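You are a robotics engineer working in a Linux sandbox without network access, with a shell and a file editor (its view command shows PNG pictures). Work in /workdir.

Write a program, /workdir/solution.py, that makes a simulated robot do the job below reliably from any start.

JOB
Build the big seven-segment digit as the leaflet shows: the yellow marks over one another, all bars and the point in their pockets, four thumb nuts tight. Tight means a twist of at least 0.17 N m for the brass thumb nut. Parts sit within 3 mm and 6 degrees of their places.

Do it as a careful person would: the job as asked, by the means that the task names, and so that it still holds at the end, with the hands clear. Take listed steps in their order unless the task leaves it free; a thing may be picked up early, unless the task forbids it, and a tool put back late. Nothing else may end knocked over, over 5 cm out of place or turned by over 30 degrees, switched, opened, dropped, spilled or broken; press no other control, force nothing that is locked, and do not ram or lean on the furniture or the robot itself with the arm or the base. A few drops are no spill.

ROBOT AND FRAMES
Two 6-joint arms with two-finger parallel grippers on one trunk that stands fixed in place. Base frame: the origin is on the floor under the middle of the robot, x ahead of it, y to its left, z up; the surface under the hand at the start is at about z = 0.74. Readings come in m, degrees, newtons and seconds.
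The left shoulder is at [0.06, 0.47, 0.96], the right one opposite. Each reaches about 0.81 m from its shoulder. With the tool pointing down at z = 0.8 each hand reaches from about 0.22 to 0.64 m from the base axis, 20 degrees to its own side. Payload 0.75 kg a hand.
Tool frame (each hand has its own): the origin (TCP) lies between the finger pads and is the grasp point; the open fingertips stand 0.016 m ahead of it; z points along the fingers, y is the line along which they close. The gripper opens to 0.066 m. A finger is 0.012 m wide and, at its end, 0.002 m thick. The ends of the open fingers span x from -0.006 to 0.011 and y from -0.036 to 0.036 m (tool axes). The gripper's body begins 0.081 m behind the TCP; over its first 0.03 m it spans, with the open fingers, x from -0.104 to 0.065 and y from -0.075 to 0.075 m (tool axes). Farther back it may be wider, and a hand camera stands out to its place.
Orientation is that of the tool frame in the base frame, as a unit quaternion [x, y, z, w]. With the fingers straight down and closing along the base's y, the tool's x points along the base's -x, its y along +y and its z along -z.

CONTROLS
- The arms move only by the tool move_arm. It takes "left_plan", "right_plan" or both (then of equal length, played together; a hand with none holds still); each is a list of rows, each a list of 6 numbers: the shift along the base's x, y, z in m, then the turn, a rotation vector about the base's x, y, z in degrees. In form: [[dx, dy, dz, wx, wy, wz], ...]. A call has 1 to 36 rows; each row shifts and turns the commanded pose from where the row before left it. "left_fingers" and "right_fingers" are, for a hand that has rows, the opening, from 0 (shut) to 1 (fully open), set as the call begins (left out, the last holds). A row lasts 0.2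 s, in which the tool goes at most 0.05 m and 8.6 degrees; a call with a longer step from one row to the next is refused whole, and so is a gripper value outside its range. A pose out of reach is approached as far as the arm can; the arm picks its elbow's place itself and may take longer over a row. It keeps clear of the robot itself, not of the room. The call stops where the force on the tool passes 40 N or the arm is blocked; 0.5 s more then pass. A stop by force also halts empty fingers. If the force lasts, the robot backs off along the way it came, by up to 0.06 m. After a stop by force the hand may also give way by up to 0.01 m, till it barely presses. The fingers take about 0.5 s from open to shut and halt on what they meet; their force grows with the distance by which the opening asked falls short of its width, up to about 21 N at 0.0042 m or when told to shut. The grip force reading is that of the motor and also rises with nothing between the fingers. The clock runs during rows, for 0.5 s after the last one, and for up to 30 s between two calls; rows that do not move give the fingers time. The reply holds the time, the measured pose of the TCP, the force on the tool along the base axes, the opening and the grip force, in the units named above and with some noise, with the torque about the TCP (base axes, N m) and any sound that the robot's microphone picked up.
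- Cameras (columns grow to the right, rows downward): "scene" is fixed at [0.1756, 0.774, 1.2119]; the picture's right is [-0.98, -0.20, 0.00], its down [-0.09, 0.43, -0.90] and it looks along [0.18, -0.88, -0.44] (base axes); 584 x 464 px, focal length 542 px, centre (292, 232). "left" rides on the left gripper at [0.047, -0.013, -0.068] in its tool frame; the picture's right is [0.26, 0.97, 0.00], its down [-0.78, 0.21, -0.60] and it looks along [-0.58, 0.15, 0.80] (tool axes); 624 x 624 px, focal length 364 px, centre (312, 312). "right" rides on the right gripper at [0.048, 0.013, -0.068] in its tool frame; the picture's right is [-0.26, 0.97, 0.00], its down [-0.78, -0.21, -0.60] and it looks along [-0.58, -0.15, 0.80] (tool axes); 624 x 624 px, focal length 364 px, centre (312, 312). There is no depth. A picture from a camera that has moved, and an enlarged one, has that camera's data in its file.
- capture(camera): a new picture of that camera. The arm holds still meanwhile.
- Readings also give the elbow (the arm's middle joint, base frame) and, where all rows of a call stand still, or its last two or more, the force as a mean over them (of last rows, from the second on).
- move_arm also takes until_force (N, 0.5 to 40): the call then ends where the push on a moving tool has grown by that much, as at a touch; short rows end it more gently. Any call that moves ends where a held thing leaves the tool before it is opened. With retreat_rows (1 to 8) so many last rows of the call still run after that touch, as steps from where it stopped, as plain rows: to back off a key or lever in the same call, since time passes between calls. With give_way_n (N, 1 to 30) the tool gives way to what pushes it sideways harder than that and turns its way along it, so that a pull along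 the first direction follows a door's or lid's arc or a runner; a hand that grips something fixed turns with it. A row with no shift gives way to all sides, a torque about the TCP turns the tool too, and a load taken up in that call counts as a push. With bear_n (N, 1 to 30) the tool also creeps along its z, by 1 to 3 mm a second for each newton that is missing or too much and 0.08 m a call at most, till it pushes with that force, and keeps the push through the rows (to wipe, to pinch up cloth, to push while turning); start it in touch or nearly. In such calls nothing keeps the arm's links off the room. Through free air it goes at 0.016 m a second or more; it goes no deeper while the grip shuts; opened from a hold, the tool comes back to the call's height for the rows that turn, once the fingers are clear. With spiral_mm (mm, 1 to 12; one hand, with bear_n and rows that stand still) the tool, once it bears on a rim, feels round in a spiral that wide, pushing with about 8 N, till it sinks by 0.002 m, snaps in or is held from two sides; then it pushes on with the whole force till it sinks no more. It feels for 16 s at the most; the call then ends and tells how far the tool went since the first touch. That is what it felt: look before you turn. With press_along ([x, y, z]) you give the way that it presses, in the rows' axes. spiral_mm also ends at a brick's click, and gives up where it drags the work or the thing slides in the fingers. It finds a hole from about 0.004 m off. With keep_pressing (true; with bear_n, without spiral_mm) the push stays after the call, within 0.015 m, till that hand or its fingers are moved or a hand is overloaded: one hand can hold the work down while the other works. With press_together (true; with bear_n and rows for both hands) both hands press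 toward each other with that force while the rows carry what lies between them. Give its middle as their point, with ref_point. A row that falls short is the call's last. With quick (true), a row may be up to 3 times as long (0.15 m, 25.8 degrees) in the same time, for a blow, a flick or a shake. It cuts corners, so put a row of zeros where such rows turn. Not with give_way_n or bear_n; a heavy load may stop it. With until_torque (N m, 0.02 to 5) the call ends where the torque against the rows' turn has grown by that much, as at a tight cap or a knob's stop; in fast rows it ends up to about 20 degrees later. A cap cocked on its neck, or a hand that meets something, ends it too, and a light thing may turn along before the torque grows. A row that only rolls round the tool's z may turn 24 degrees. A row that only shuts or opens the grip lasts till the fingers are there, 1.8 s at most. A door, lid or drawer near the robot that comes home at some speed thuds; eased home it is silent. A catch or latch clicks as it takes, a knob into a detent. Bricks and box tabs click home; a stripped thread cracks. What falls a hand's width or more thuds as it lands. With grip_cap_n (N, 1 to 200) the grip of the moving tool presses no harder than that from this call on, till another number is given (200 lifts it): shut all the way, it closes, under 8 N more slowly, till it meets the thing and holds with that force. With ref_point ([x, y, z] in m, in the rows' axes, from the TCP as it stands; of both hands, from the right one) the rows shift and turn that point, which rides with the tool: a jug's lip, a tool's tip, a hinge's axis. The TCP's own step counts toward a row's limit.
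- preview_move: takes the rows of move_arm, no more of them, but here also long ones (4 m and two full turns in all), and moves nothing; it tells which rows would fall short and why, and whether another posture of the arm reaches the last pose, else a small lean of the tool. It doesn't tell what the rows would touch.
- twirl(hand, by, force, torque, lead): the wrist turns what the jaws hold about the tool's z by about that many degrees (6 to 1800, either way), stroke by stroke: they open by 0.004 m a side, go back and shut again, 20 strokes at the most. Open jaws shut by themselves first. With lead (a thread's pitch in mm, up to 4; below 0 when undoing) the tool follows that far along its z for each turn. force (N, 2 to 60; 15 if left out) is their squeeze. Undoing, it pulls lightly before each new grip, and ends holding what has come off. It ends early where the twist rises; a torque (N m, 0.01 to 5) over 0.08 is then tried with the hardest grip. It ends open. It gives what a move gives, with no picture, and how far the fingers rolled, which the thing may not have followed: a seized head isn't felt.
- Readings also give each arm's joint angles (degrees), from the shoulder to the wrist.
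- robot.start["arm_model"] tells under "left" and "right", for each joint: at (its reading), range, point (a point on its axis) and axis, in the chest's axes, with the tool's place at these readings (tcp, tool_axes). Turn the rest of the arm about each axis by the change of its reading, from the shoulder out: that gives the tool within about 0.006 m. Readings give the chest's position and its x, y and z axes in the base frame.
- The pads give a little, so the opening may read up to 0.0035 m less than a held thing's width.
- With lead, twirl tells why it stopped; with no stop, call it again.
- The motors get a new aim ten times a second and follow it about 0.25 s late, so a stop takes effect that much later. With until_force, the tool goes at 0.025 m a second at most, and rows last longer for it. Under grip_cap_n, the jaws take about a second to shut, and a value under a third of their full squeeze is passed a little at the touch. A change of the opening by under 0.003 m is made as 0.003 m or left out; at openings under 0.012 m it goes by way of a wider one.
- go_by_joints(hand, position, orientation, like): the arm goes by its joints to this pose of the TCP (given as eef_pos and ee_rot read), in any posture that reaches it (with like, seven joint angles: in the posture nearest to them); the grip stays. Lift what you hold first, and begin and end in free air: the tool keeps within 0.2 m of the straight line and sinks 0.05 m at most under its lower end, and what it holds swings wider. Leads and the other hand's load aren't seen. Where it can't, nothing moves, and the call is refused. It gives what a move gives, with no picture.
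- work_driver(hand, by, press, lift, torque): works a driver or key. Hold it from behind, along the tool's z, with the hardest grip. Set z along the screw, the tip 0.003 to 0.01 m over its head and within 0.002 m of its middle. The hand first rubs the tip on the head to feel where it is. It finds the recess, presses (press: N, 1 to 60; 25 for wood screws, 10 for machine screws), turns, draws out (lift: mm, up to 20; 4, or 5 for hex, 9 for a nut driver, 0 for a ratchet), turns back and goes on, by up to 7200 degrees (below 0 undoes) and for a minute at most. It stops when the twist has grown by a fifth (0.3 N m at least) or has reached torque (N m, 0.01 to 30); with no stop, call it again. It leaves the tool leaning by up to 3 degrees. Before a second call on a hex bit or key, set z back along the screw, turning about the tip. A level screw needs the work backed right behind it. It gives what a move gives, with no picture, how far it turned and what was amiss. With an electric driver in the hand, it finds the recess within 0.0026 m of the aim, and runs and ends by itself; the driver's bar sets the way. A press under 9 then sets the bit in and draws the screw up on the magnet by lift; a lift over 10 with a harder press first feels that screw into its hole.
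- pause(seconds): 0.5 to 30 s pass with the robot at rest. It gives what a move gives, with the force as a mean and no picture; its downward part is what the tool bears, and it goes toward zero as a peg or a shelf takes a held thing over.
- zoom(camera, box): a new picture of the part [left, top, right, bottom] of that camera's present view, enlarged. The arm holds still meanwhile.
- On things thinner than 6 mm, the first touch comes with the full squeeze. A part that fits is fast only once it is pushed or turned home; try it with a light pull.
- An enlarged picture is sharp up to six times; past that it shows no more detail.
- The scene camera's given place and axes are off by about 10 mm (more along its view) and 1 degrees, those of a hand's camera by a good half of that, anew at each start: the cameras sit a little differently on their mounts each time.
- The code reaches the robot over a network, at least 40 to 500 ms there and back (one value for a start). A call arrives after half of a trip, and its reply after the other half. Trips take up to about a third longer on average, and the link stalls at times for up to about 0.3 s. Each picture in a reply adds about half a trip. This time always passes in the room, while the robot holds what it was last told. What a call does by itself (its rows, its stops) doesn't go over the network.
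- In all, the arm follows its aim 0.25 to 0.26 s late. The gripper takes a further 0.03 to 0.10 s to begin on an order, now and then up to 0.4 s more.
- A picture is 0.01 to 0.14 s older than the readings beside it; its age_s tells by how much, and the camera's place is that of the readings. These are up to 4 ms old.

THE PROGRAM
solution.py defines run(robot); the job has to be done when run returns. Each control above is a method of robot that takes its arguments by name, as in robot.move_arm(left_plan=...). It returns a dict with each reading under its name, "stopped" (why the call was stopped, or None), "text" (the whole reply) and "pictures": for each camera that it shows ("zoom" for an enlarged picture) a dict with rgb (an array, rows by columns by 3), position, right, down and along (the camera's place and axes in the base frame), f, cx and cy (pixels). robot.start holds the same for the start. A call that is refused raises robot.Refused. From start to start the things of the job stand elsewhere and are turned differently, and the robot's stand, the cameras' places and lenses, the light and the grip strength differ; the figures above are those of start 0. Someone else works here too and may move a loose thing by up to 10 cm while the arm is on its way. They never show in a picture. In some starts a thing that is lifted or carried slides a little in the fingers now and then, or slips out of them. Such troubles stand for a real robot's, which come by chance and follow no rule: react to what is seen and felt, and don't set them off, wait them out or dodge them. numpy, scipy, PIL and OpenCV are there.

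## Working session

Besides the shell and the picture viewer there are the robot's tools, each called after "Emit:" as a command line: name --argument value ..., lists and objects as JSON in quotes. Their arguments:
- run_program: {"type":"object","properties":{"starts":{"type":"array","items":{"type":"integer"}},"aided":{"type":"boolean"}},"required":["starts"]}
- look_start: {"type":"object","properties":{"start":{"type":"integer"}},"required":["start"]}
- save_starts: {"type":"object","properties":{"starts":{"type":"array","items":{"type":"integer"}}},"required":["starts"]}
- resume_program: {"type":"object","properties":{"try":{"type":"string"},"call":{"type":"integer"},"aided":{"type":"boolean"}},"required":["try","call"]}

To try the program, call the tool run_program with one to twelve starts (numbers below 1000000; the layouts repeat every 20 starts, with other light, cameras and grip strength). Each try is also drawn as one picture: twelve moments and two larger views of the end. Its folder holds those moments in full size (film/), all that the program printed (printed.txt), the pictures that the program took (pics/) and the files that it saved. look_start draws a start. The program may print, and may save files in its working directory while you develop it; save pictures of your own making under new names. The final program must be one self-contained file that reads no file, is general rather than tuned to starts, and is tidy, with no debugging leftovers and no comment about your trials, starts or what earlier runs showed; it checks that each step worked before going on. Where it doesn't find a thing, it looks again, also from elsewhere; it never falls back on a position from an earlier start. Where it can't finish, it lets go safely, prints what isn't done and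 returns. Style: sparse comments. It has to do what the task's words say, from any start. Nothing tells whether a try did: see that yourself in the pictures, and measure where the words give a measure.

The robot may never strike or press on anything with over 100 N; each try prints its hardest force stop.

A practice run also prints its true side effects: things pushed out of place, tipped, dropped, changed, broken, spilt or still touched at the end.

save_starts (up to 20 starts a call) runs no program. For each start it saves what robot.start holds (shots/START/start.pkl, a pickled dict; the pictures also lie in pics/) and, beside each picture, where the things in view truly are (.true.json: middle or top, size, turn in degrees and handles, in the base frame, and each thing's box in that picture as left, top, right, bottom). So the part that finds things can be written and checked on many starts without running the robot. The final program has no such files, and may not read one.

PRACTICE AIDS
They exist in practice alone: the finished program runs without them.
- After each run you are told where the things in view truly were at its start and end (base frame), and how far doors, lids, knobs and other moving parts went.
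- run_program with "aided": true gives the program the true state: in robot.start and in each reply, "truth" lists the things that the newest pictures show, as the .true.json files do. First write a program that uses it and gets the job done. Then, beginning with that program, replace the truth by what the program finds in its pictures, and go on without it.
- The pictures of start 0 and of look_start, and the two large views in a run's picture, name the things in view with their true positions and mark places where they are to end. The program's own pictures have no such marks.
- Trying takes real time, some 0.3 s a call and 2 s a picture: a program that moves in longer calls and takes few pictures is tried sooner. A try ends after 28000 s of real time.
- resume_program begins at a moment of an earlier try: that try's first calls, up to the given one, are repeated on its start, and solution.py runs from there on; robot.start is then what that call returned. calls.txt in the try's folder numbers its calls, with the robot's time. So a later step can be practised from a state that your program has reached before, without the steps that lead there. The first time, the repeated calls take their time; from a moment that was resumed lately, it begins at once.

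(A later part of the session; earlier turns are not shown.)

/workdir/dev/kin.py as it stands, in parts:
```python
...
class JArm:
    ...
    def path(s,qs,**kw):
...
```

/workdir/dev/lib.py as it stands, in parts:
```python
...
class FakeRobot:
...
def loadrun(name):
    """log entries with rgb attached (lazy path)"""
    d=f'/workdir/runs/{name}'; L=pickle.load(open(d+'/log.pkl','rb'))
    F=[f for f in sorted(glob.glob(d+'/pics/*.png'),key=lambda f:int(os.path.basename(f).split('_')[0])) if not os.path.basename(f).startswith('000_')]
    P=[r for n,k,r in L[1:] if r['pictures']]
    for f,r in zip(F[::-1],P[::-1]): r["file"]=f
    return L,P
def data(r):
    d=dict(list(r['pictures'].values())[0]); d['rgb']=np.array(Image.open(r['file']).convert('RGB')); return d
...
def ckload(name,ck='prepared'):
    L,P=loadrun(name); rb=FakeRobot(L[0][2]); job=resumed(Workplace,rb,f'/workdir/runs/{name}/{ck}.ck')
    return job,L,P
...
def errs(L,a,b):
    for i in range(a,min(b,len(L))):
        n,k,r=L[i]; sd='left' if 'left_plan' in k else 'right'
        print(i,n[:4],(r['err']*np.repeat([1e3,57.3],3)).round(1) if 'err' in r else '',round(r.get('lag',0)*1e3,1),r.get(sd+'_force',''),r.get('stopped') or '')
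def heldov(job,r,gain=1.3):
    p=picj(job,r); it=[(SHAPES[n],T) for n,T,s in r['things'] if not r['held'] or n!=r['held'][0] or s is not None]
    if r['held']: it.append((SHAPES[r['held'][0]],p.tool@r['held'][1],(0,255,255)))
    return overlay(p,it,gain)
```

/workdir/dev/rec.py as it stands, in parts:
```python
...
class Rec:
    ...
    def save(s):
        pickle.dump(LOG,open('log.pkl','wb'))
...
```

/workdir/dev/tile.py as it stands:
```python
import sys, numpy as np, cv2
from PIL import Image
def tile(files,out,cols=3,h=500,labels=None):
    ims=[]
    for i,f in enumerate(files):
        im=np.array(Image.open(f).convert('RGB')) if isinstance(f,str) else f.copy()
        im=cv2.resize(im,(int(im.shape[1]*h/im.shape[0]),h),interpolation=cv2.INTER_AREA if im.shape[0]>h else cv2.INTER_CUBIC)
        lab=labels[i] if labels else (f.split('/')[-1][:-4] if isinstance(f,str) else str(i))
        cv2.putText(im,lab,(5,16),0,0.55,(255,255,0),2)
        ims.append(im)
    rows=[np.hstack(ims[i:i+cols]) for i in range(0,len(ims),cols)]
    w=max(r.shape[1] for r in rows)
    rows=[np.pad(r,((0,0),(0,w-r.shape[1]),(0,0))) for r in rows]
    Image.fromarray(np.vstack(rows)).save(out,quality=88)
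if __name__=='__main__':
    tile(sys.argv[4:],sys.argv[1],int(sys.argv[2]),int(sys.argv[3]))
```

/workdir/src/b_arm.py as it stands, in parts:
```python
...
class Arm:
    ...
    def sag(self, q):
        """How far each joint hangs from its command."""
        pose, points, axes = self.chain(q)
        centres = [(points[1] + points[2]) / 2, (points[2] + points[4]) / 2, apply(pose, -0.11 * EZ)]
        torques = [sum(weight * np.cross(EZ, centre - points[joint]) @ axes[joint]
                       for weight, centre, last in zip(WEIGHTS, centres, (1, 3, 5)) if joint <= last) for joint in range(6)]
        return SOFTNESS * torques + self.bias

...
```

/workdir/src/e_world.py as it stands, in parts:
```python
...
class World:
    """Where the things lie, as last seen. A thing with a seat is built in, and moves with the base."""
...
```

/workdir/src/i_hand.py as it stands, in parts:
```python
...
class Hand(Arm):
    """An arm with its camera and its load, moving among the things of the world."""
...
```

Emit:
run_program --starts '[0,3,11,7]' --aided true

```text
start 0: the program crashed; ended at 259 s after 110 calls; force stops 0; side effects: bd spacer is still touched; picture: runs/017_start0/film.png
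truly, at the start (base frame, m): green lamp board middle [0.385, 0.075, 0.765], turned -90.0 degrees; black reflector middle [0.385, -0.235, 0.759], turned -90.0 degrees; red decimal point middle [0.452, -0.435, 0.76], turned 37.0 degrees; red segment bar middle [0.295, -0.345, 0.76], turned -90.0 degrees; red segment bar middle [0.295, -0.42, 0.76], turned -90.0 degrees; red segment bar middle [0.347, -0.345, 0.76], turned -90.0 degrees; red segment bar middle [0.347, -0.42, 0.76], turned -90.0 degrees; red segment bar middle [0.399, -0.345, 0.76], turned -90.0 degrees; red segment bar middle [0.399, -0.42, 0.76], turned -90.0 degrees; red segment bar middle [0.451, -0.345, 0.76], turned -90.0 degrees; white spacer middle [0.385, 0.21, 0.759], turned -107.0 degrees; white spacer middle [0.445, 0.201, 0.759], turned 56.0 degrees; white spacer middle [0.338, 0.251, 0.759], turned -104.0 degrees; white spacer middle [0.269, 0.297, 0.759], turned -108.0 degrees; brass thumb nut middle [0.293, 0.231, 0.756], turned 104.0 degrees; brass thumb nut middle [0.31, 0.321, 0.747], turned -73.0 degrees
truly, at the end (base frame, m): green lamp board middle [0.385, 0.075, 0.765], turned -90.0 degrees; black reflector middle [0.385, -0.235, 0.759], turned -90.0 degrees; red decimal point middle [0.452, -0.435, 0.76], turned 37.0 degrees; red segment bar middle [0.295, -0.345, 0.76], turned -90.0 degrees; red segment bar middle [0.295, -0.42, 0.76], turned -90.0 degrees; red segment bar middle [0.347, -0.345, 0.76], turned -90.0 degrees; red segment bar middle [0.347, -0.42, 0.76], turned -90.0 degrees; red segment bar middle [0.399, -0.345, 0.76], turned -90.0 degrees; red segment bar middle [0.399, -0.42, 0.76], turned -90.0 degrees; red segment bar middle [0.451, -0.345, 0.76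], turned -90.0 degrees; white spacer middle [0.293, -0.031, 0.771], turned -129.0 degrees; white spacer middle [0.475, -0.033, 0.854], turned -35.0 degrees; white spacer middle [0.338, 0.251, 0.759], turned -104.0 degrees; white spacer middle [0.269, 0.297, 0.759], turned -108.0 degrees; brass thumb nut middle [0.293, 0.231, 0.756], turned 104.0 degrees; brass thumb nut middle [0.31, 0.321, 0.747], turned -73.0 degrees
calibration left 21 1.2 3.8
calibration right 20 1.1 4.2
checkpoint prepared call 54
plan 2 True 0.0 0 pick spacer left s0.76 [-0.1 -0.4  0.1 -0.1  0.4  0. ] err [ 1.  -0.6  0.9 -0.8 -0.6  0. ] w13.3
  grip s0.91 n58 [ 0.4 -0.1  0.1 -0.3 -0.3  0. ] base s0.85 n141 [-0.5  0.4  0.9  0.1  0.1  0.1]
  in True [-1.3  0.4 -0.2 -0.8 -0.4 -0. ] 72 92
plan 0 True 1.7 30 pick spacer left s1.00 [ 0.5 -0.   0.1 -0.  -1.1  0.1] err [ 0.5 -0.4  1.  -0.4 -0.6 -0.8] w14.1
  grip s0.48 n33 [ 5.8 -1.1  1.7  1.8 16.8  0.5] base s0.99 n106 [ 0.9 -0.4 -2.3 -0.  -0.3 -0.2]
Traceback (most recent call last):
  File "solution.py", line 1446, in run
    try: main(robot)
         ~~~~^^^^^^^
  File "solution.py", line 1438, in main
    ok=h.insert(goal,at,.056,.005); print('  in',ok,(h.error(goal,at)*np.repeat([1e3,57.3],3)).round(1),n,len(LOG))
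  File "solution.py", line 1056, in insert
    self.sink(goal, at, entry + 2 * MM, 0.7 * MM, levers)
    ~~~~~~~~~^^^^^^^^^^^^^^^^^^^^^^^^^^^^^^^^^^^^^^^^^^^^
  File "solution.py", line 1034, in sink
    if push > 5 * MM or not self.nudge(wanted, at, levers, push * (feed > 0), 1 if above < 0.012 else 0.4, touching):
                            ~~~~~~~~~~^^^^^^^^^^^^^^^^^^^^^^^^^^^^^^^^^^^^^^^^^^^^^^^^^^^^^^^^^^^^^^^^^^^^^^^^^^^^^^
  File "solution.py", line 254, in nudge
    done = self.send([self.q + change - self.sag(self.q) + PLAY * way])
  File "solution.py", line 216, in send
    reply = self.robot.move_arm(**{self.side + '_plan': plan.tolist()}, **options)
  File "solution.py", line 1388, in f
    r=getattr(s.r,name)(**kw); s.add(name,kw,r); return r
Refused: row 1 steps farther than a row can; nothing moved

start 3: the program ran to its end; ended at 305 s after 148 calls; force stops 0; side effects: bd spacer is still touched; picture: runs/017_start3/film.png
truly, at the start (base frame, m): green lamp board middle [0.485, 0.125, 0.765], turned -90.0 degrees; black reflector middle [0.485, -0.185, 0.759], turned -90.0 degrees; red decimal point middle [0.573, -0.393, 0.76], turned 62.0 degrees; red segment bar middle [0.395, -0.295, 0.76], turned -90.0 degrees; red segment bar middle [0.398, -0.383, 0.76], turned -54.0 degrees; red segment bar middle [0.447, -0.295, 0.76], turned -90.0 degrees; red segment bar middle [0.442, -0.384, 0.76], turned -87.0 degrees; red segment bar middle [0.499, -0.295, 0.76], turned -90.0 degrees; red segment bar middle [0.499, -0.37, 0.76], turned -90.0 degrees; red segment bar middle [0.567, -0.3, 0.76], turned -74.0 degrees; white spacer middle [0.491, 0.252, 0.759], turned -47.0 degrees; white spacer middle [0.447, 0.278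, 0.759], turned 3.0 degrees; white spacer middle [0.403, 0.337, 0.759], turned -86.0 degrees; white spacer middle [0.572, 0.28, 0.759], turned -56.0 degrees; brass thumb nut middle [0.449, 0.342, 0.756], turned 27.0 degrees; brass thumb nut middle [0.549, 0.358, 0.751], turned 147.0 degrees
truly, at the end (base frame, m): green lamp board middle [0.487, 0.124, 0.765], turned -90.0 degrees; black reflector middle [0.487, -0.186, 0.759], turned -90.0 degrees; red decimal point middle [0.574, -0.395, 0.76], turned 62.0 degrees; red segment bar middle [0.396, -0.296, 0.76], turned -90.0 degrees; red segment bar middle [0.399, -0.384, 0.76], turned -54.0 degrees; red segment bar middle [0.448, -0.296, 0.76], turned -90.0 degrees; red segment bar middle [0.443, -0.385, 0.76], turned -87.0 degrees; red segment bar middle [0.5, -0.296, 0.76], turned -90.0 degrees; red segment bar middle [0.5, -0.371, 0.76], turned -90.0 degrees; red segment bar middle [0.568, -0.302, 0.76], turned -74.0 degrees; white spacer middle [0.395, 0.017, 0.771], turned -72.0 degrees; white spacer middle [0.581, 0.015, 0.841], turned -42.0 degrees; brass thumb nut middle [0.55, 0.357, 0.751], turned 147.0 degrees; digit base middle [0.487, -0.031, 0.783], turned -90.0 degrees; digit kit board middle [0.487, -0.031, 0.748], turned -90.0 degrees; big digit leaflet middle [0.8, 0.055, 0.873], turned -79.0 degrees
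calibration left 20 1.4 2.9
calibration right 20 1.2 3.7
checkpoint prepared call 54
plan 2 True 0.1 0 pick spacer left s0.76 [ 0.4  0.  -0.1  0.2  0.3 -0.2] err [ 0.   0.1 -0.8 -0.3  0.1  0. ] w13.2
  grip s0.87 n50 [-0.7  0.1  0.  -0.1 -0.1  0. ] base s0.83 n98 [-0.1  0.2  0.1 -0.  -0.  -0. ]
  in True [ 0.9  0.4 -0.4  0.2 -0.2 -0.1] 73 91
plan 0 True 3.0 38 pick spacer left s0.76 [-0.5  0.3  0.  -0.2 -0.1 -0.3] err [ 0.6  0.3  0.1  0.1 -0.4 -1. ] w13.9
  grip s0.84 n55 [-0.9 -0.  -0.2  0.2  0.1 -0.2] base s0.91 n99 [-0.4 -0.3 -0.3 -0.   0.1  0.1]
  in False [ -3.4   2.9 -42.7   0.4   0.6  -0.1] 112 147

start 11: the program ran to its end; ended at 376 s after 181 calls; force stops 0; side effects: bd spacer is still touched; picture: runs/017_start11/film.png
truly, at the start (base frame, m): green lamp board middle [0.435, 0.175, 0.765], turned -90.0 degrees; black reflector middle [0.435, -0.135, 0.759], turned -90.0 degrees; red decimal point middle [0.485, -0.241, 0.76], turned 119.0 degrees; red segment bar middle [0.345, -0.245, 0.76], turned -90.0 degrees; red segment bar middle [0.345, -0.32, 0.76], turned -90.0 degrees; red segment bar middle [0.397, -0.245, 0.76], turned -90.0 degrees; red segment bar middle [0.39, -0.335, 0.76], turned 1.0 degrees; red segment bar middle [0.449, -0.245, 0.76], turned -90.0 degrees; red segment bar middle [0.449, -0.32, 0.76], turned -90.0 degrees; red segment bar middle [0.534, -0.254, 0.76], turned -145.0 degrees; white spacer middle [0.498, 0.396, 0.759], turned 91.0 degrees; white spacer middle [0.459, 0.415, 0.75], turned 26.0 degrees; white spacer middle [0.393, 0.409, 0.75], turned -162.0 degrees; white spacer middle [0.519, 0.282, 0.759], turned 90.0 degrees; brass thumb nut middle [0.342, 0.408, 0.751], turned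 -59.0 degrees; brass thumb nut middle [0.4, 0.291, 0.756], turned -7.0 degrees
truly, at the end (base frame, m): green lamp board middle [0.435, 0.175, 0.765], turned -90.0 degrees; black reflector middle [0.435, -0.135, 0.759], turned -90.0 degrees; red decimal point middle [0.485, -0.241, 0.76], turned 119.0 degrees; red segment bar middle [0.345, -0.245, 0.76], turned -90.0 degrees; red segment bar middle [0.345, -0.32, 0.76], turned -90.0 degrees; red segment bar middle [0.397, -0.245, 0.76], turned -90.0 degrees; red segment bar middle [0.39, -0.335, 0.76], turned 1.0 degrees; red segment bar middle [0.449, -0.245, 0.76], turned -90.0 degrees; red segment bar middle [0.449, -0.32, 0.76], turned -90.0 degrees; red segment bar middle [0.534, -0.254, 0.76], turned -145.0 degrees; white spacer middle [0.528, 0.068, 0.771], turned 108.0 degrees; white spacer middle [0.459, 0.415, 0.75], turned 26.0 degrees; white spacer middle [0.346, -0.033, 0.839], turned 5.0 degrees; white spacer middle [0.343, 0.067, 0.771], turned 71.0 degrees; brass thumb nut middle [0.342, 0.314, 0.756], turned 36.0 degrees; brass thumb nut middle [0.519, 0.35, 0.756], turned 90.0 degrees
calibration left 20 2.3 4.4
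calibration right 20 1.6 2.8
checkpoint prepared call 53
plan 2 True 0.0 0 pick spacer left s0.89 [-0.4 -0.1  0.9  0.3 -0.2  0.2] err [ 0.3 -0.7  1.8 -0.1 -0.4  0. ] w13.1
  grip s0.94 n55 [ 0.7  0.1 -1.5  0.5 -0.1  0.1] base s0.82 n75 [ 0.   0.8 -0.3 -0.  -0.1  0.1]
  in True [ 0.4  0.7 -1.1 -0.5 -0.9 -0. ] 73 100
plan 0 True 0.4 15 pick spacer left s1.00 [-0.   0.1  1.4  0.  -0.3  0.1] err [ 0.2  0.8  0.5 -0.5 -0.7 -0.4] w13.2
  grip s0.95 n58 [ 0.5  0.3 -0.3 -0.  -0.2  0. ] base s0.96 n120 [-0.  -0.7  0.2  0.1  0.  -0. ]
  in True [-0.7 -0.5 -1.2 -0.8 -0.  -0.5] 121 145
plan 3 True 0.5 7 pick spacer left s0.86 [ 0.1 -0.1  1.2  0.5 -0.1  0. ] err [ 0.2 -0.1  0.4 -0.  -0.5 -0.1] w13.2
  grip s0.93 n59 [ 0.9  0.1 -0.4  0.6  0.5 -0.2] base s0.91 n92 [-0.1  0.9 -0.3 -0.1 -0.2 -0.1]
  in False [ -1.4   1.3 -42.7   0.2  -0.2   0.4] 164 180

start 7: the program ran to its end; ended at 268 s after 133 calls; force stops 0; side effects: bd spacer is still touched; picture: runs/017_start7/film.png
truly, at the start (base frame, m): green lamp board middle [0.435, 0.125, 0.765], turned -90.0 degrees; black reflector middle [0.435, -0.185, 0.759], turned -90.0 degrees; red decimal point middle [0.51, -0.349, 0.76], turned -52.0 degrees; red segment bar middle [0.345, -0.295, 0.76], turned -90.0 degrees; red segment bar middle [0.35, -0.352, 0.76], turned -179.0 degrees; red segment bar middle [0.397, -0.295, 0.76], turned -90.0 degrees; red segment bar middle [0.397, -0.37, 0.76], turned -90.0 degrees; red segment bar middle [0.449, -0.295, 0.76], turned -90.0 degrees; red segment bar middle [0.449, -0.37, 0.76], turned -90.0 degrees; red segment bar middle [0.501, -0.295, 0.76], turned -90.0 degrees; white spacer middle [0.354, 0.371, 0.75], turned 94.0 degrees; white spacer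 middle [0.425, 0.37, 0.747], turned 2.0 degrees; white spacer middle [0.385, 0.295, 0.759], turned -102.0 degrees; white spacer middle [0.516, 0.261, 0.759], turned -82.0 degrees; brass thumb nut middle [0.389, 0.216, 0.756], turned 5.0 degrees; brass thumb nut middle [0.502, 0.358, 0.751], turned 146.0 degrees
truly, at the end (base frame, m): green lamp board middle [0.435, 0.125, 0.765], turned -90.0 degrees; black reflector middle [0.435, -0.185, 0.759], turned -90.0 degrees; red decimal point middle [0.51, -0.349, 0.76], turned -52.0 degrees; red segment bar middle [0.345, -0.295, 0.76], turned -90.0 degrees; red segment bar middle [0.35, -0.352, 0.76], turned -179.0 degrees; red segment bar middle [0.397, -0.37, 0.76], turned -90.0 degrees; red segment bar middle [0.449, -0.295, 0.76], turned -90.0 degrees; red segment bar middle [0.449, -0.37, 0.76], turned -90.0 degrees; red segment bar middle [0.501, -0.295, 0.76], turned -90.0 degrees; white spacer middle [0.354, 0.371, 0.75], turned 94.0 degrees; white spacer middle [0.425, 0.37, 0.747], turned 2.0 degrees; white spacer middle [0.343, 0.019, 0.771], turned -108.0 degrees; white spacer middle [0.527, 0.019, 0.803], turned -36.0 degrees; brass thumb nut middle [0.389, 0.216, 0.756], turned 5.0 degrees; brass thumb nut middle [0.502, 0.358, 0.751], turned 146.0 degrees; brass thumb nut middle [0.337, 0.235, 0.756], turned 64.0 degrees
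calibration left 19 1.2 1.8
calibration right 19 1.2 4.0
checkpoint prepared call 55
plan 2 True 0.0 0 pick spacer left s0.90 [-0.6  0.   0.6  0.2 -0.2 -0.2] err [ 1.  -0.2  0.3 -0.1 -0.7  0.3] w13.3
  grip s0.89 n55 [ 0.1 -0.1 -0.7  0.4 -0.6  0.2] base s0.80 n162 [-0.3  0.2  0.1  0.1 -0.1  0.1]
  in True [ 1.1 -0.5 -0.8 -0.1 -0.1  0.3] 73 92
plan 0 True 1.2 22 pick spacer left s0.83 [-0.4  0.6  0.2 -0.2 -0.  -0.1] err [ 0.1 -0.1  0.8 -0.4 -0.4  0.6] w13.7
  grip s0.83 n53 [ 0.2  0.1 -1.1 -0.3  0.1  0.1] base s0.93 n110 [-0.2 -0.2 -0.  -0.2 -0.  -0. ]
  in False [-0.  -0.6 -4.2  0.4  0.3  0.2] 113 132
```

```bash
cd /workdir/dev && cat > e.py <<'E'
from lib import *
# e.py RUN a b : error log
L,P=loadrun(sys.argv[1])
for i in range(int(sys.argv[2]),min(int(sys.argv[3]),len(L))):
    n,k,r=L[i]; sd='left' if 'left_plan' in k else 'right'
    print(i,n[:4],r.get('phase','')[:4],(r['err']*np.repeat([1e3,57.3],3)).round(1) if 'err' in r else '',round(r.get('lag',0)*1e3,1),r.get(sd+'_force',''),np.degrees(r['q']-r['c']-r['sag']).round(1) if 'c' in r else '',r.get('stopped') or '')
E
cat > pv.py <<'E'
from lib import *
# pv.py size cols RUN:idx ... overlays
ims=[]
for a in sys.argv[3:]:
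    n,ii=a.split(':'); ck='prepared' if os.path.exists(f'/workdir/runs/{n}/prepared.ck') else 'resumed'
    job,L,P=ckload(n,ck)
    for i in ii.split(','):
        raw=i.endswith('r'); i=i.rstrip('r')
        r=L[int(i[1:])][2] if i[0]=='c' else P[int(i)]
        ims.append(np.clip(data(r)['rgb']*1.3,0,255).astype('u1') if raw else heldov(job,r))
tile(ims,'../view/a.jpg',int(sys.argv[2]),int(sys.argv[1]))
E
python3 e.py 017_start11 164 181; python3 e.py 017_start7 113 133; python3 pv.py 500 3 017_start0:-1,-2 017_start3:-1 017_start11:-1,-2 017_start7:-1
```

```text
164 move sink [ -1.3   2.3 -69.5  -0.4   0.    0.5] 0.0 [4.0, -6.2, -0.6] [ 0.   1.2 -1.5 -0.   0.2 -0.2] 
165 move sink [ -2.5   1.8 -64.1  -0.2   0.4   0.3] 0.2 [3.6, -5.6, -0.4] [-0.   1.  -1.2 -0.3  0.1 -0.4] 
166 move sink [ -2.5   2.2 -68.4  -0.3   0.3   0.3] 0.2 [-3.9, 6.1, 0.3] [-0.  -0.  -0.8 -0.3  0.3 -0. ] 
167 move sink [ -2.5   2.6 -70.7  -0.4   0.3   0.4] 0.2 [-2.3, 6.4, 0.1] [ 0.   0.  -0.5 -0.3 -0.2 -0. ] 
168 move sink [ -1.    0.9 -66.4  -0.6  -0.    0.1] 0.2 [5.0, -7.8, -1.1] [ 0.   1.4 -1.2 -0.2  0.2 -0.2] 
169 move sink [ -1.    2.3 -62.2  -0.3  -0.1   0.2] 0.2 [-2.2, 3.3, 1.3] [-0.  -0.6  0.   0.2 -0.6  0.2] 
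170 move sink [ -1.3   2.9 -65.   -0.4  -0.2   0.3] 0.2 [-4.6, 6.0, 0.2] [-0.   0.1 -0.8  0.1  0.2 -0. ] 
171 move sink [ -0.9   2.3 -66.3  -0.6  -0.3   0.4] 0.2 [-3.0, 5.4, -1.4] [-0.  -0.  -0.2  0.1 -0.2 -0.1] 
172 move sink [ -0.1   0.3 -55.4  -0.8  -0.4   0.1] 0.0 [0.2, -0.6, 2.1] [-0.  -0.3 -1.1  0.1  0.1 -0.2] 
173 move sink [  0.    0.  -51.2  -0.9  -0.5   0.6] 0.0 [-4.3, 7.9, 0.7] [-0.  -0.2 -0.3  0.1  0.1  0. ] 
174 move sink [ -0.8   0.  -43.   -0.2   0.1   0.3] 1.0 [0.1, 1.9, 10.6] [ 0.  -0.2 -1.4 -0.3  1.2 -0.3] 
175 move sink [ -1.1   0.2 -42.9   0.2   0.1   0.1] 2.0 [-6.6, 12.7, 17.3] [-0.1 -2.  -0.7 -0.   1.2  0. ] 
176 move sink [ -1.    0.4 -42.8   0.1  -0.    0.5] 3.0 [-9.3, 16.0, 19.0] [-0.  -2.1 -0.5 -0.1  1.4  0.2] 
177 move sink [ -1.    0.4 -42.8   0.2  -0.2   0.4] 4.0 [-5.3, 9.3, 19.8] [-0.1 -2.  -1.3 -0.1  1.8 -0.1] 
178 move sink [ -1.1   0.4 -42.8   0.2  -0.2   0.4] 5.0 [-6.2, 10.6, 20.1] [-0.  -2.1 -1.3 -0.2  1.8  0.4] 
179 move sink [ -1.2   0.6 -42.7   0.2  -0.2   0.4] 6.0 [-6.5, 12.5, 21.5] [-0.  -2.2 -1.3 -0.2  1.7  0.4] 
180 capt   0.0   
113 move sink [  0.7   1.7 -75.4   0.7  -0.    0.3] 1.0 [-0.2, -1.3, 1.5] [-0.  -1.1  0.2  0.6 -0.6 -0. ] 
114 move sink [  1.    1.6 -69.4   0.5  -0.2   0.3] 2.0 [-2.3, 2.5, 1.7] [-0.  -0.9  0.   0.6 -0.  -0.6] 
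115 move sink [ -0.    2.6 -66.7   0.7  -0.    0.4] 3.0 [-0.1, -0.7, 1.3] [ 0.  -1.   0.   0.6 -0.4 -0.5] 
116 move sink [ -0.5   1.3 -66.3   0.3   0.1   0.4] 3.0 [6.5, -6.1, -1.5] [ 0.   0.7  0.   0.2 -0.4 -0.6] 
117 move sink [  0.7  -1.6 -60.1  -0.4  -0.3   0.2] 1.9 [-3.9, 4.5, 0.3] [-0.  -0.8  0.2 -0.2  0.1 -0.2] 
118 move sink [  0.4  -0.4 -58.5  -0.1  -0.2   0.2] 0.0 [4.2, -4.1, -0.4] [-0.   0.1  0.1 -0.  -0.1 -0. ] 
119 move sink [  0.2  -1.  -54.4  -0.1   0.    0.2] 0.0 [-0.1, -0.6, 0.2] [-0.  -1.   0.9 -0.1 -0.7 -0. ] 
120 move sink [ -0.1   0.5 -55.1   0.4  -0.    0.1] 1.0 [0.0, -1.7, 2.3] [-0.  -0.7 -0.2  0.1  0.2  0. ] 
121 move sink [ -0.1   0.5 -54.2   0.4   0.    0.1] 1.5 [0.6, -1.8, 0.2] [ 0.  -0.8  0.1  0.1 -0.2 -0. ] 
122 move sink [  0.4  -0.  -52.5   0.3  -0.1   0.1] 1.5 [0.6, -1.8, 0.9] [ 0.  -0.9  0.3  0.1 -0.2 -0. ] 
123 move sink [  0.1   0.3 -52.4   0.4   0.    0.1] 2.2 [0.2, -0.1, 1.8] [-0.  -0.9  0.   0.1  0.  -0. ] 
124 move sink [ -0.7   0.3 -52.2   0.4   0.3   0.3] 2.9 [-0.9, 0.0, 1.8] [-0.  -0.9  0.1 -0.  -0.2  0.2] 
125 move sink [  0.    0.  -49.6   0.3   0.2   0.3] 0.0 [-1.1, 0.4, 0.5] [ 0.  -1.   0.5 -0.1 -0.4  0. ] 
126 move sink [ -0.3   0.1 -39.    0.3   0.3   0.3] 1.0 [0.6, -0.7, 2.1] [-0.  -1.3  0.6 -0.  -0.4 -0.4] 
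127 move sink [ -0.3  -0.  -27.4   0.2   0.3   0.2] 2.0 [0.2, 0.1, 1.1] [-0.  -1.1  0.3 -0.  -0.2 -0.4] 
128 move sink [ -0.2  -0.1 -16.9   0.3   0.3   0.2] 3.0 [1.1, 0.1, 1.8] [-0.  -1.3  0.5 -0.  -0.3 -0. ] 
129 move sink [ -0.    0.1 -10.3   0.4   0.3   0.2] 4.0 [-0.1, -0.8, 0.4] [ 0.  -1.1  0.2 -0.  -0.1  0. ] 
130 move sink [-0.1  0.1 -6.6  0.4  0.3  0.2] 4.7 [0.8, -0.6, 1.3] [ 0.  -1.1  0.   0.   0.  -0. ] 
131 move sink [-0.1 -0.1 -4.2  0.4  0.3  0.2] 5.1 [0.2, -1.4, 1.4] [-0.  -1.1  0.1 -0.  -0.1 -0. ] 
132 capt   0.0   
```

View /workdir/view/a.jpg

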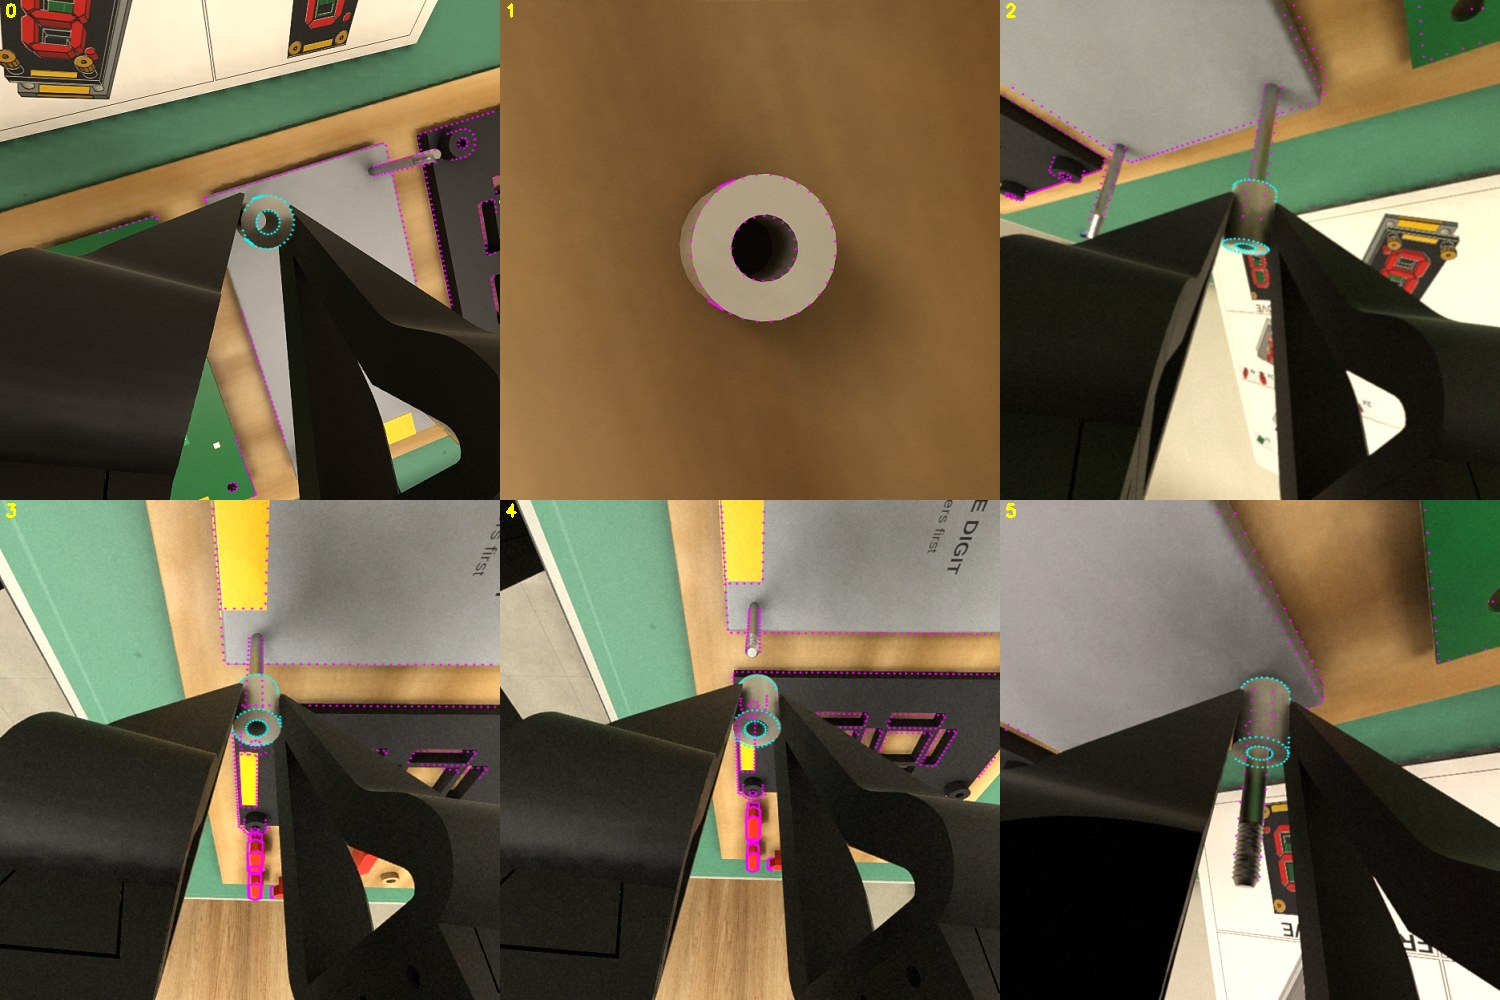

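```bash
cd /workdir/dev && python3 e.py 017_start11 84 100; python3 e.py 017_start3 118 147 | cut -c1-100; python3 - <<'E'
from lib import *
L,P=loadrun('017_start7'); a=data(P[-1])['rgb'][330:500,230:370]
L,P=loadrun('017_start3'); b=data(P[-1])['rgb'][90:320,250:380]
L,P=loadrun('017_start11'); c=data(P[-2])['rgb'][110:210,260:360]
ims=[cv2.resize(np.clip(x*1.8,0,255).astype('u1'),None,fx=700/x.shape[0],fy=700/x.shape[0],interpolation=cv2.INTER_CUBIC)[:699] for x in (a,b,c)]
Image.fromarray(np.hstack(ims)).save('../view/a.jpg')
E
```

```text
84 move feel [ -1.1   2.1 -56.7  -0.5  -0.   -0. ] 0.0 [-3.3, 5.1, 9.8] [-0.  -1.4 -0.2  0.1 -0.1 -0. ] 
85 move feel [ -1.1   2.  -56.6  -0.7  -0.1  -0. ] 0.0 [-2.8, 1.8, 6.2] [ 0.  -0.9 -0.2  0.4 -0.2  0. ] 
86 move feel [ -1.3   2.2 -56.6  -0.1   0.4  -0.2] 0.0 [0.9, -0.4, 15.4] [ 0.  -1.4 -1.4  0.4  0.2 -0.5] 
87 move feel [  0.9  -0.  -53.3  -0.7  -0.2  -0.5] 0.0 [-0.1, -0.9, 0.5] [ 0.  -0.7  0.1  0.1 -0.7 -0.5] 
88 move sink [  0.    0.  -51.4  -0.3  -0.2  -0.7] 0.0 [-0.1, 1.4, 3.1] [-0.1 -0.8  0.  -0.  -0.3 -0.5] 
89 move sink [  0.3  -0.2 -37.8  -0.1  -0.1  -0. ] 0.7 [-0.7, 0.6, 1.5] [ 0.  -0.7 -0.4  0.   0.2  0.2] 
90 move sink [ -0.1  -0.7 -24.5  -0.5  -0.2   0. ] 1.5 [-1.9, 3.5, 2.0] [-0.  -0.9  0.1 -0.1  0.2  0.3] 
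91 move sink [  0.   -0.4 -13.5  -0.1  -0.1  -0.1] 2.2 [0.4, 1.1, 2.0] [-0.  -0.9 -0.4  0.   0.1  0. ] 
92 move sink [ 0.4 -0.9 -6.3 -0.4 -0.4 -0.2] 1.9 [-2.8, 3.5, 1.9] [-0.  -0.7 -0.2  0.   0.4  0.4] 
93 move sink [ 0.2 -0.5 -3.8 -0.3 -0.6  0.3] 2.2 [-1.6, 3.5, 2.6] [-0.1 -0.8 -0.1  0.2  0.3 -0.3] 
94 move sink [ 0.3 -0.9 -1.3 -0.5 -0.7 -0.1] 1.9 [-4.0, 4.7, 2.5] [-0.  -0.7 -0.1 -0.   0.3 -0.1] 
95 move sink [ 0.2 -0.8 -1.2 -0.5 -0.7 -0.1] 2.6 [-3.8, 6.6, 5.5] [ 0.  -0.9 -0.1 -0.1  0.4  0.1] 
96 move sink [ 0.1 -0.7 -1.2 -0.4 -0.9  0.4] 3.4 [-3.7, 5.5, 6.6] [-0.1 -1.1 -0.   0.2  0.4 -0.3] 
97 move sink [ 0.2 -0.7 -1.1 -0.4 -0.9  0. ] 4.1 [-2.7, 6.0, 8.5] [ 0.  -1.1 -0.  -0.1  0.4 -0.2] 
98 move sink [ 0.2 -0.7 -1.1 -0.4 -0.8 -0. ] 4.9 [-3.2, 5.1, 8.8] [ 0.  -1.2  0.  -0.1  0.4  0.2] 
99 move sink [ 0.2 -0.8 -1.1 -0.5 -0.9 -0. ] 5.6 [-3.1, 6.2, 7.8] [ 0.  -1.3 -0.1 -0.1  0.5  0. ] 
118 move sink [ -0.8   1.6 -63.1  -0.5  -0.8   0.3] 1.5 [-1.1, 0.5, -1.5] [ 0.   0.6 -0.3  0.3 -0.  
119 move sink [ -1.2   1.6 -56.7  -0.2  -0.5   0.1] 0.0 [1.1, -0.7, 1.4] [ 0.  -0.4 -1.6  0.1  0.4  
120 move sink [ -1.6   1.4 -58.8  -0.4  -0.7   0.1] 0.0 [-2.6, 2.2, -2.0] [-0.   0.8 -0.7  0.1  0.2 
121 move sink [ -1.3   1.  -57.4  -0.1  -0.2   0. ] 0.0 [6.8, -6.3, -1.6] [ 0.   1.1 -1.2 -0.1  0.1 
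122 move sink [ -1.2   1.1 -58.6  -0.2  -0.4   0. ] 0.0 [-0.8, 1.0, -0.8] [ 0.   0.7 -0.3  0.  -0.1 
123 move sink [ -1.    1.2 -59.2  -0.2  -0.4   0.1] 0.0 [-1.6, 1.3, -1.6] [ 0.   0.7 -0.1  0.1 -0.3 
124 move sink [ -1.    1.3 -59.7  -0.2  -0.4   0.1] 0.0 [-0.9, 1.4, -2.4] [ 0.   0.6  0.   0.2 -0.5 
125 move sink [ -1.    0.5 -60.4  -0.6  -0.5   0.2] 0.0 [-1.2, 2.0, -1.4] [-0.   0.7 -0.3 -0.1  0.1 
126 move sink [ -1.5   1.9 -61.9  -0.3  -0.4   0.2] 1.0 [-4.6, 3.1, 1.2] [ 0.  -0.6 -0.3  0.1 -0.2 -
127 move sink [ -0.4   0.9 -61.6  -0.6  -1.3  -0.2] 1.0 [-1.2, 1.7, -2.5] [-0.   0.9 -0.7  0.2  0.6 
128 move sink [ -1.4   2.  -56.2  -0.1  -0.5  -0. ] 0.0 [-2.1, 0.2, 3.3] [ 0.  -0.4 -1.7  0.1  0.3  
129 move sink [ -2.1   2.1 -59.5  -0.4  -0.5   0.1] 0.0 [-1.2, 2.2, -1.0] [-0.   0.8 -0.8  0.2  0.2 
130 move sink [ -1.3   1.3 -56.8  -0.2  -0.3   0.1] 0.0 [6.8, -6.1, -2.1] [ 0.   1.4 -1.4  0.   0.3 
131 move sink [ -0.8   1.1 -57.   -0.4  -0.5   0.1] 0.0 [-2.0, 1.5, -2.8] [ 0.   0.7 -0.1  0.1 -0.3 
132 move sink [ -1.3   1.4 -58.5  -0.3  -0.4   0.1] 0.0 [-1.8, 0.3, -1.8] [-0.   0.6 -0.2  0.2 -0.3 
133 move sink [ -1.3   1.5 -58.7  -0.3  -0.4   0.1] 0.0 [1.3, -0.4, -1.7] [ 0.   0.7 -0.   0.2 -0.6 
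134 move sink [ -1.1   0.9 -60.   -0.6  -0.6   0.1] 0.0 [-3.1, 1.6, -1.6] [ 0.   0.7 -0.4 -0.   0.1 
135 move sink [ -1.2   0.9 -60.3  -0.7  -0.5   0.2] 0.9 [-1.2, 0.9, -1.2] [ 0.   0.  -0.1 -0.1 -0.3 
136 move sink [ -0.   -0.5 -53.3  -0.5  -0.4   0.1] 0.0 [2.1, -2.2, 1.3] [-0.  -0.7 -0.7 -0.1 -0.  -
137 move sink [  0.6   0.4 -53.1  -0.2  -0.6  -0.1] 0.7 [-5.0, 4.0, 1.8] [ 0.  -0.7 -0.   0.3  0.2 -
138 move sink [ -0.1   0.1 -52.2  -0.3  -0.4   0. ] 1.0 [-5.5, 4.9, 0.8] [ 0.  -0.7  0.  -0.   0.   
139 move sink [ -0.1   0.2 -52.2  -0.3  -0.4   0. ] 1.7 [-5.5, 4.5, 0.7] [ 0.  -0.8 -0.   0.   0.1  
140 move sink [  0.    0.  -51.1  -0.2  -0.3   0. ] 0.0 [-2.3, 2.0, 1.2] [ 0.  -0.7 -0.   0.  -0.2 -
141 move sink [ -0.1   0.4 -42.9  -0.2  -0.1  -0. ] 1.0 [-6.9, 5.5, 7.8] [ 0.1 -1.1 -0.8 -0.3  0.9  
142 move sink [ -1.7   1.2 -42.8  -0.1   0.2  -0. ] 2.0 [-17.3, 14.4, 14.0] [-0.  -1.8 -0.5 -0.2  1.
143 move sink [ -2.7   2.2 -42.7   0.3   0.6  -0.1] 3.0 [-9.4, 9.3, 14.7] [ 0.  -1.7 -1.1 -0.2  0.8 
144 move sink [ -2.8   2.4 -42.8   0.5   0.7  -0.1] 4.0 [-8.7, 7.6, 14.7] [-0.  -1.8 -1.  -0.1  0.6 
145 move sink [ -2.8   2.4 -42.7   0.4   0.7  -0.1] 5.0 [-14.1, 13.7, 13.1] [ 0.  -2.1 -0.1  0.   0.
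146 move sink [ -2.7   2.4 -42.7   0.4   0.6  -0.1] 6.0 [-9.7, 8.5, 13.6] [-0.  -2.2 -0.1  0.   0.1 
```

View /workdir/view/a.jpg

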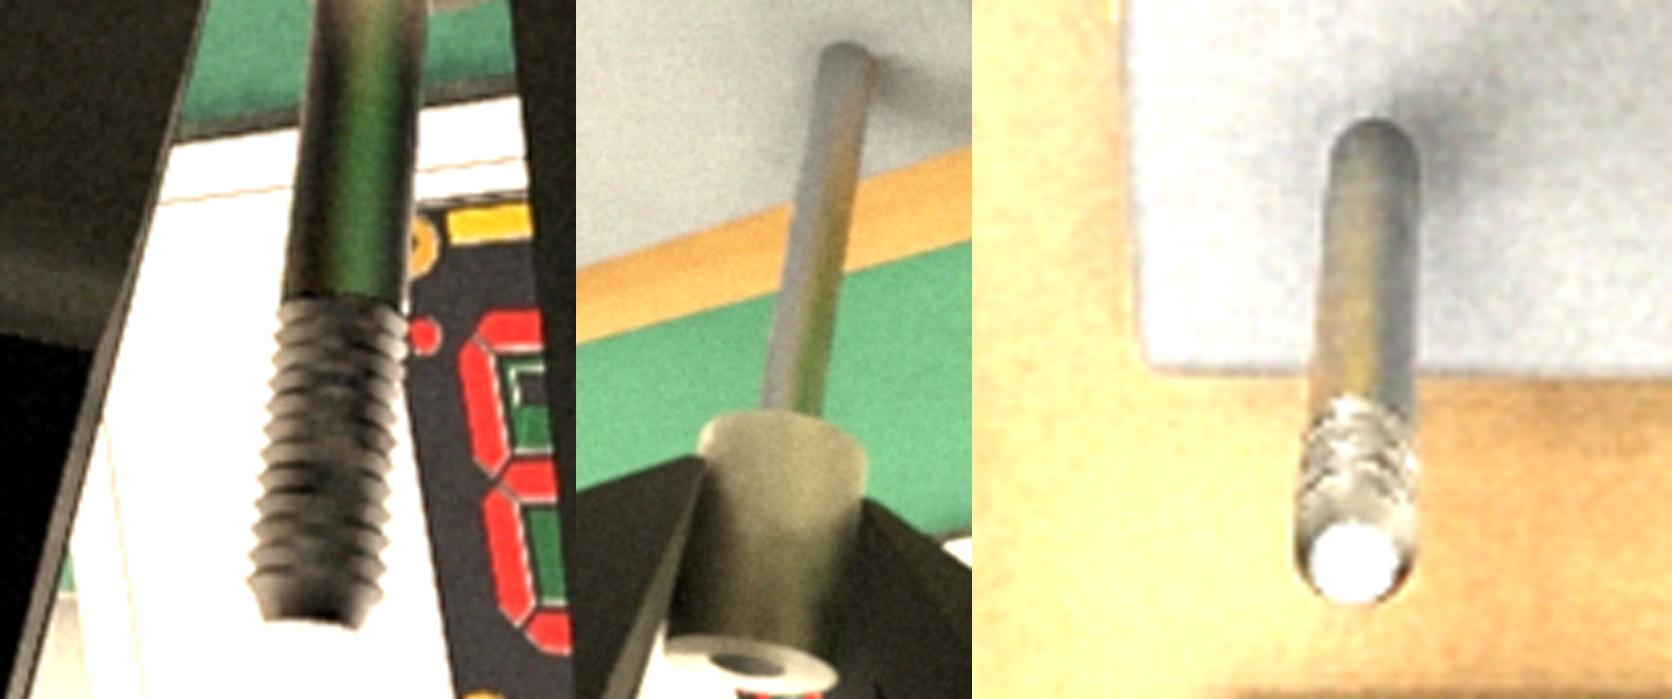

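```bash
cd /workdir/dev && cat > m17.py <<'E'
from lib import *
from plot import *
import plot,inspect
print(inspect.getsource(plot)[:1500])
E
python3 m17.py; cat > m17.py <<'E'
from lib import *
for name in sys.argv[1:]:
    L,P=loadrun(name); rb=FakeRobot(L[0][2]); A={s:Hand(rb,s,World()) for s in ('left','right')}
    prev={}; R=[]
    for i,(n,k,r) in enumerate(L):
        if 'c' in r:
            s=r['side']
            if s in prev and abs(r[s+'_force'][2])<4.5:
                rows=len(k[s+'_plan']); R.append(np.r_[s=='left',rows,np.degrees(r['q']-prev[s]),np.degrees(r['q']-r['c']),np.degrees(A[s].sag(r['q']))])
            prev[s]=r['q']
    R=np.array(R); print(name,len(R))
    for j in range(6):
        out=''
        for kind,m0 in (('long',R[:,1]>2),('step',R[:,1]<2)):
          for sg in (1,-1):
            m=m0&(R[:,0]==1)&(sg*R[:,2+j]>.12); lag=(R[:,8+j]-R[:,14+j])[m]
            out+=f' | {kind}{sg:+d} n{m.sum():2d} {np.mean(lag) if m.any() else 0:5.2f}±{np.std(lag) if m.any() else 0:.2f}'
        print(' J',j+1,out)
E
python3 m17.py 017_start0 017_start3 017_start7 017_start11 2>/dev/null
```

```text
import numpy as np, cv2
from PIL import Image
COL=[(200,0,0),(0,120,0),(0,0,220),(200,120,0),(160,0,160),(0,150,150),(90,90,90)]
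def panel(series,title='',w=750,h=230,dots=True):
    im=np.full((h,w,3),255,'u1')
    xs=np.concatenate([np.asarray(s[0],float) for s in series]); ys=np.concatenate([np.asarray(s[1],float) for s in series])
    x0,x1,y0,y1=np.nanmin(xs),np.nanmax(xs)+1e-9,np.nanmin(ys),np.nanmax(ys)+1e-9
    f=lambda x,y:(int(45+(x-x0)/(x1-x0)*(w-55)),int(h-18-(y-y0)/(y1-y0)*(h-36)))
    def ticks(a,b):
        st=10**np.floor(np.log10((b-a)/2)); st*= 5 if (b-a)/st>14 else 2 if (b-a)/st>7 else 1
        return np.arange(np.ceil(a/st),b/st)*st
    for y in ticks(y0,y1): cv2.line(im,f(x0,y),f(x1,y),(215,215,215)); cv2.putText(im,f'{y:.3g}',(0,f(x0,y)[1]+4),0,.38,(0,0,0))
    for x in ticks(x0,x1): cv2.line(im,f(x,y0),f(x,y1),(215,215,215)); cv2.putText(im,f'{x:.3g}',(f(x,y0)[0]-8,h-3),0,.38,(0,0,0))
    for i,s in enumerate(series):
        pts=[f(x,y) for x,y in zip(s[0],s[1]) if np.isfinite(y)]
        if len(s)<3: cv2.polylines(im,[np.array(pts)],False,COL[i%7],1,cv2.LINE_AA)
        if dots:
            for p in pts: cv2.circle(im,p,2,COL[i%7],-1)
    cv2.putText(im,title,(50,12),0,.45,(0,0,0)); return im
def save(panels,cols=2,out='/workdir/view/a.png'):
    while len(panels)%cols: panels.append(panels[0]*0+255)
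    Image.fromarray(np.vstack([np.hstack(panels[i:i+cols]) for i in range(0,len(panels),cols)])).save(out)

017_start0 75
 J 1  | long+1 n11 -0.22±0.16 | long-1 n 8  0.15±0.10 | step+1 n 0  0.00±0.00 | step-1 n 1  0.14±0.00
 J 2  | long+1 n10 -0.75±0.16 | long-1 n12  0.70±0.24 | step+1 n25 -0.63±0.10 | step-1 n 0  0.00±0.00
 J 3  | long+1 n 9 -0.47±0.23 | long-1 n13  0.34±0.35 | step+1 n 6 -0.84±0.04 | step-1 n 4 -0.26±0.09
 J 4  | long+1 n 9  0.00±0.22 | long-1 n10  0.10±0.20 | step+1 n 1 -0.08±0.00 | step-1 n 5  0.25±0.05
 J 5  | long+1 n13  0.07±0.26 | long-1 n 9  0.26±0.20 | step+1 n 2  0.33±0.12 | step-1 n19  0.38±0.22
 J 6  | long+1 n13 -0.27±0.24 | long-1 n 6  0.15±0.25 | step+1 n 5 -0.47±0.16 | step-1 n 1  0.22±0.00
017_start3 109
 J 1  | long+1 n 8 -0.25±0.14 | long-1 n13  0.30±0.11 | step+1 n 0  0.00±0.00 | step-1 n 0  0.00±0.00
 J 2  | long+1 n14 -0.76±0.27 | long-1 n11  0.82±0.25 | step+1 n36 -0.69±0.32 | step-1 n 2  1.24±0.12
 J 3  | long+1 n 9 -0.14±0.58 | long-1 n16  0.22±0.53 | step+1 n14 -0.68±0.64 | step-1 n14 -0.43±0.20
 J 4  | long+1 n10 -0.04±0.14 | long-1 n14  0.05±0.16 | step+1 n14 -0.23±0.36 | step-1 n10 -0.13±0.27
 J 5  | long+1 n14  0.12±0.38 | long-1 n11  0.08±0.38 | step+1 n13  0.71±0.23 | step-1 n35  0.24±0.35
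 J 6  | long+1 n14 -0.21±0.36 | long-1 n 9  0.50±0.21 | step+1 n 3  0.07±0.13 | step-1 n10  0.57±0.46
017_start7 99
 J 1  | long+1 n13 -0.26±0.08 | long-1 n 9  0.25±0.16 | step+1 n 0  0.00±0.00 | step-1 n 0  0.00±0.00
 J 2  | long+1 n12 -0.74±0.22 | long-1 n14  0.69±0.43 | step+1 n36 -0.79±0.30 | step-1 n 0  0.00±0.00
 J 3  | long+1 n 9 -0.44±0.32 | long-1 n17  0.24±0.34 | step+1 n14  0.14±0.45 | step-1 n 4 -0.21±0.03
 J 4  | long+1 n 9 -0.07±0.22 | long-1 n12  0.12±0.17 | step+1 n 8  0.08±0.25 | step-1 n 4  0.20±0.16
 J 5  | long+1 n16 -0.02±0.27 | long-1 n10  0.16±0.32 | step+1 n 5  0.22±0.22 | step-1 n41 -0.02±0.27
 J 6  | long+1 n17 -0.25±0.27 | long-1 n 6  0.18±0.15 | step+1 n 4 -0.43±0.15 | step-1 n10  0.21±0.24
017_start11 125
 J 1  | long+1 n13 -0.14±0.16 | long-1 n10  0.15±0.20 | step+1 n 1  0.15±0.00 | step-1 n 1  0.43±0.00
 J 2  | long+1 n12 -0.45±0.28 | long-1 n17  0.72±0.67 | step+1 n50 -0.70±0.18 | step-1 n 1  0.59±0.00
 J 3  | long+1 n11 -0.55±0.26 | long-1 n18 -0.05±0.57 | step+1 n14 -0.74±0.41 | step-1 n10 -0.38±0.23
 J 4  | long+1 n13 -0.02±0.27 | long-1 n12  0.19±0.19 | step+1 n12 -0.13±0.35 | step-1 n12  0.04±0.10
 J 5  | long+1 n20  0.28±0.41 | long-1 n 9  0.15±0.22 | step+1 n 9  0.34±0.35 | step-1 n42  0.33±0.25
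 J 6  | long+1 n19 -0.31±0.27 | long-1 n 8  0.19±0.41 | step+1 n19 -0.19±0.17 | step-1 n14  0.30±0.42
```

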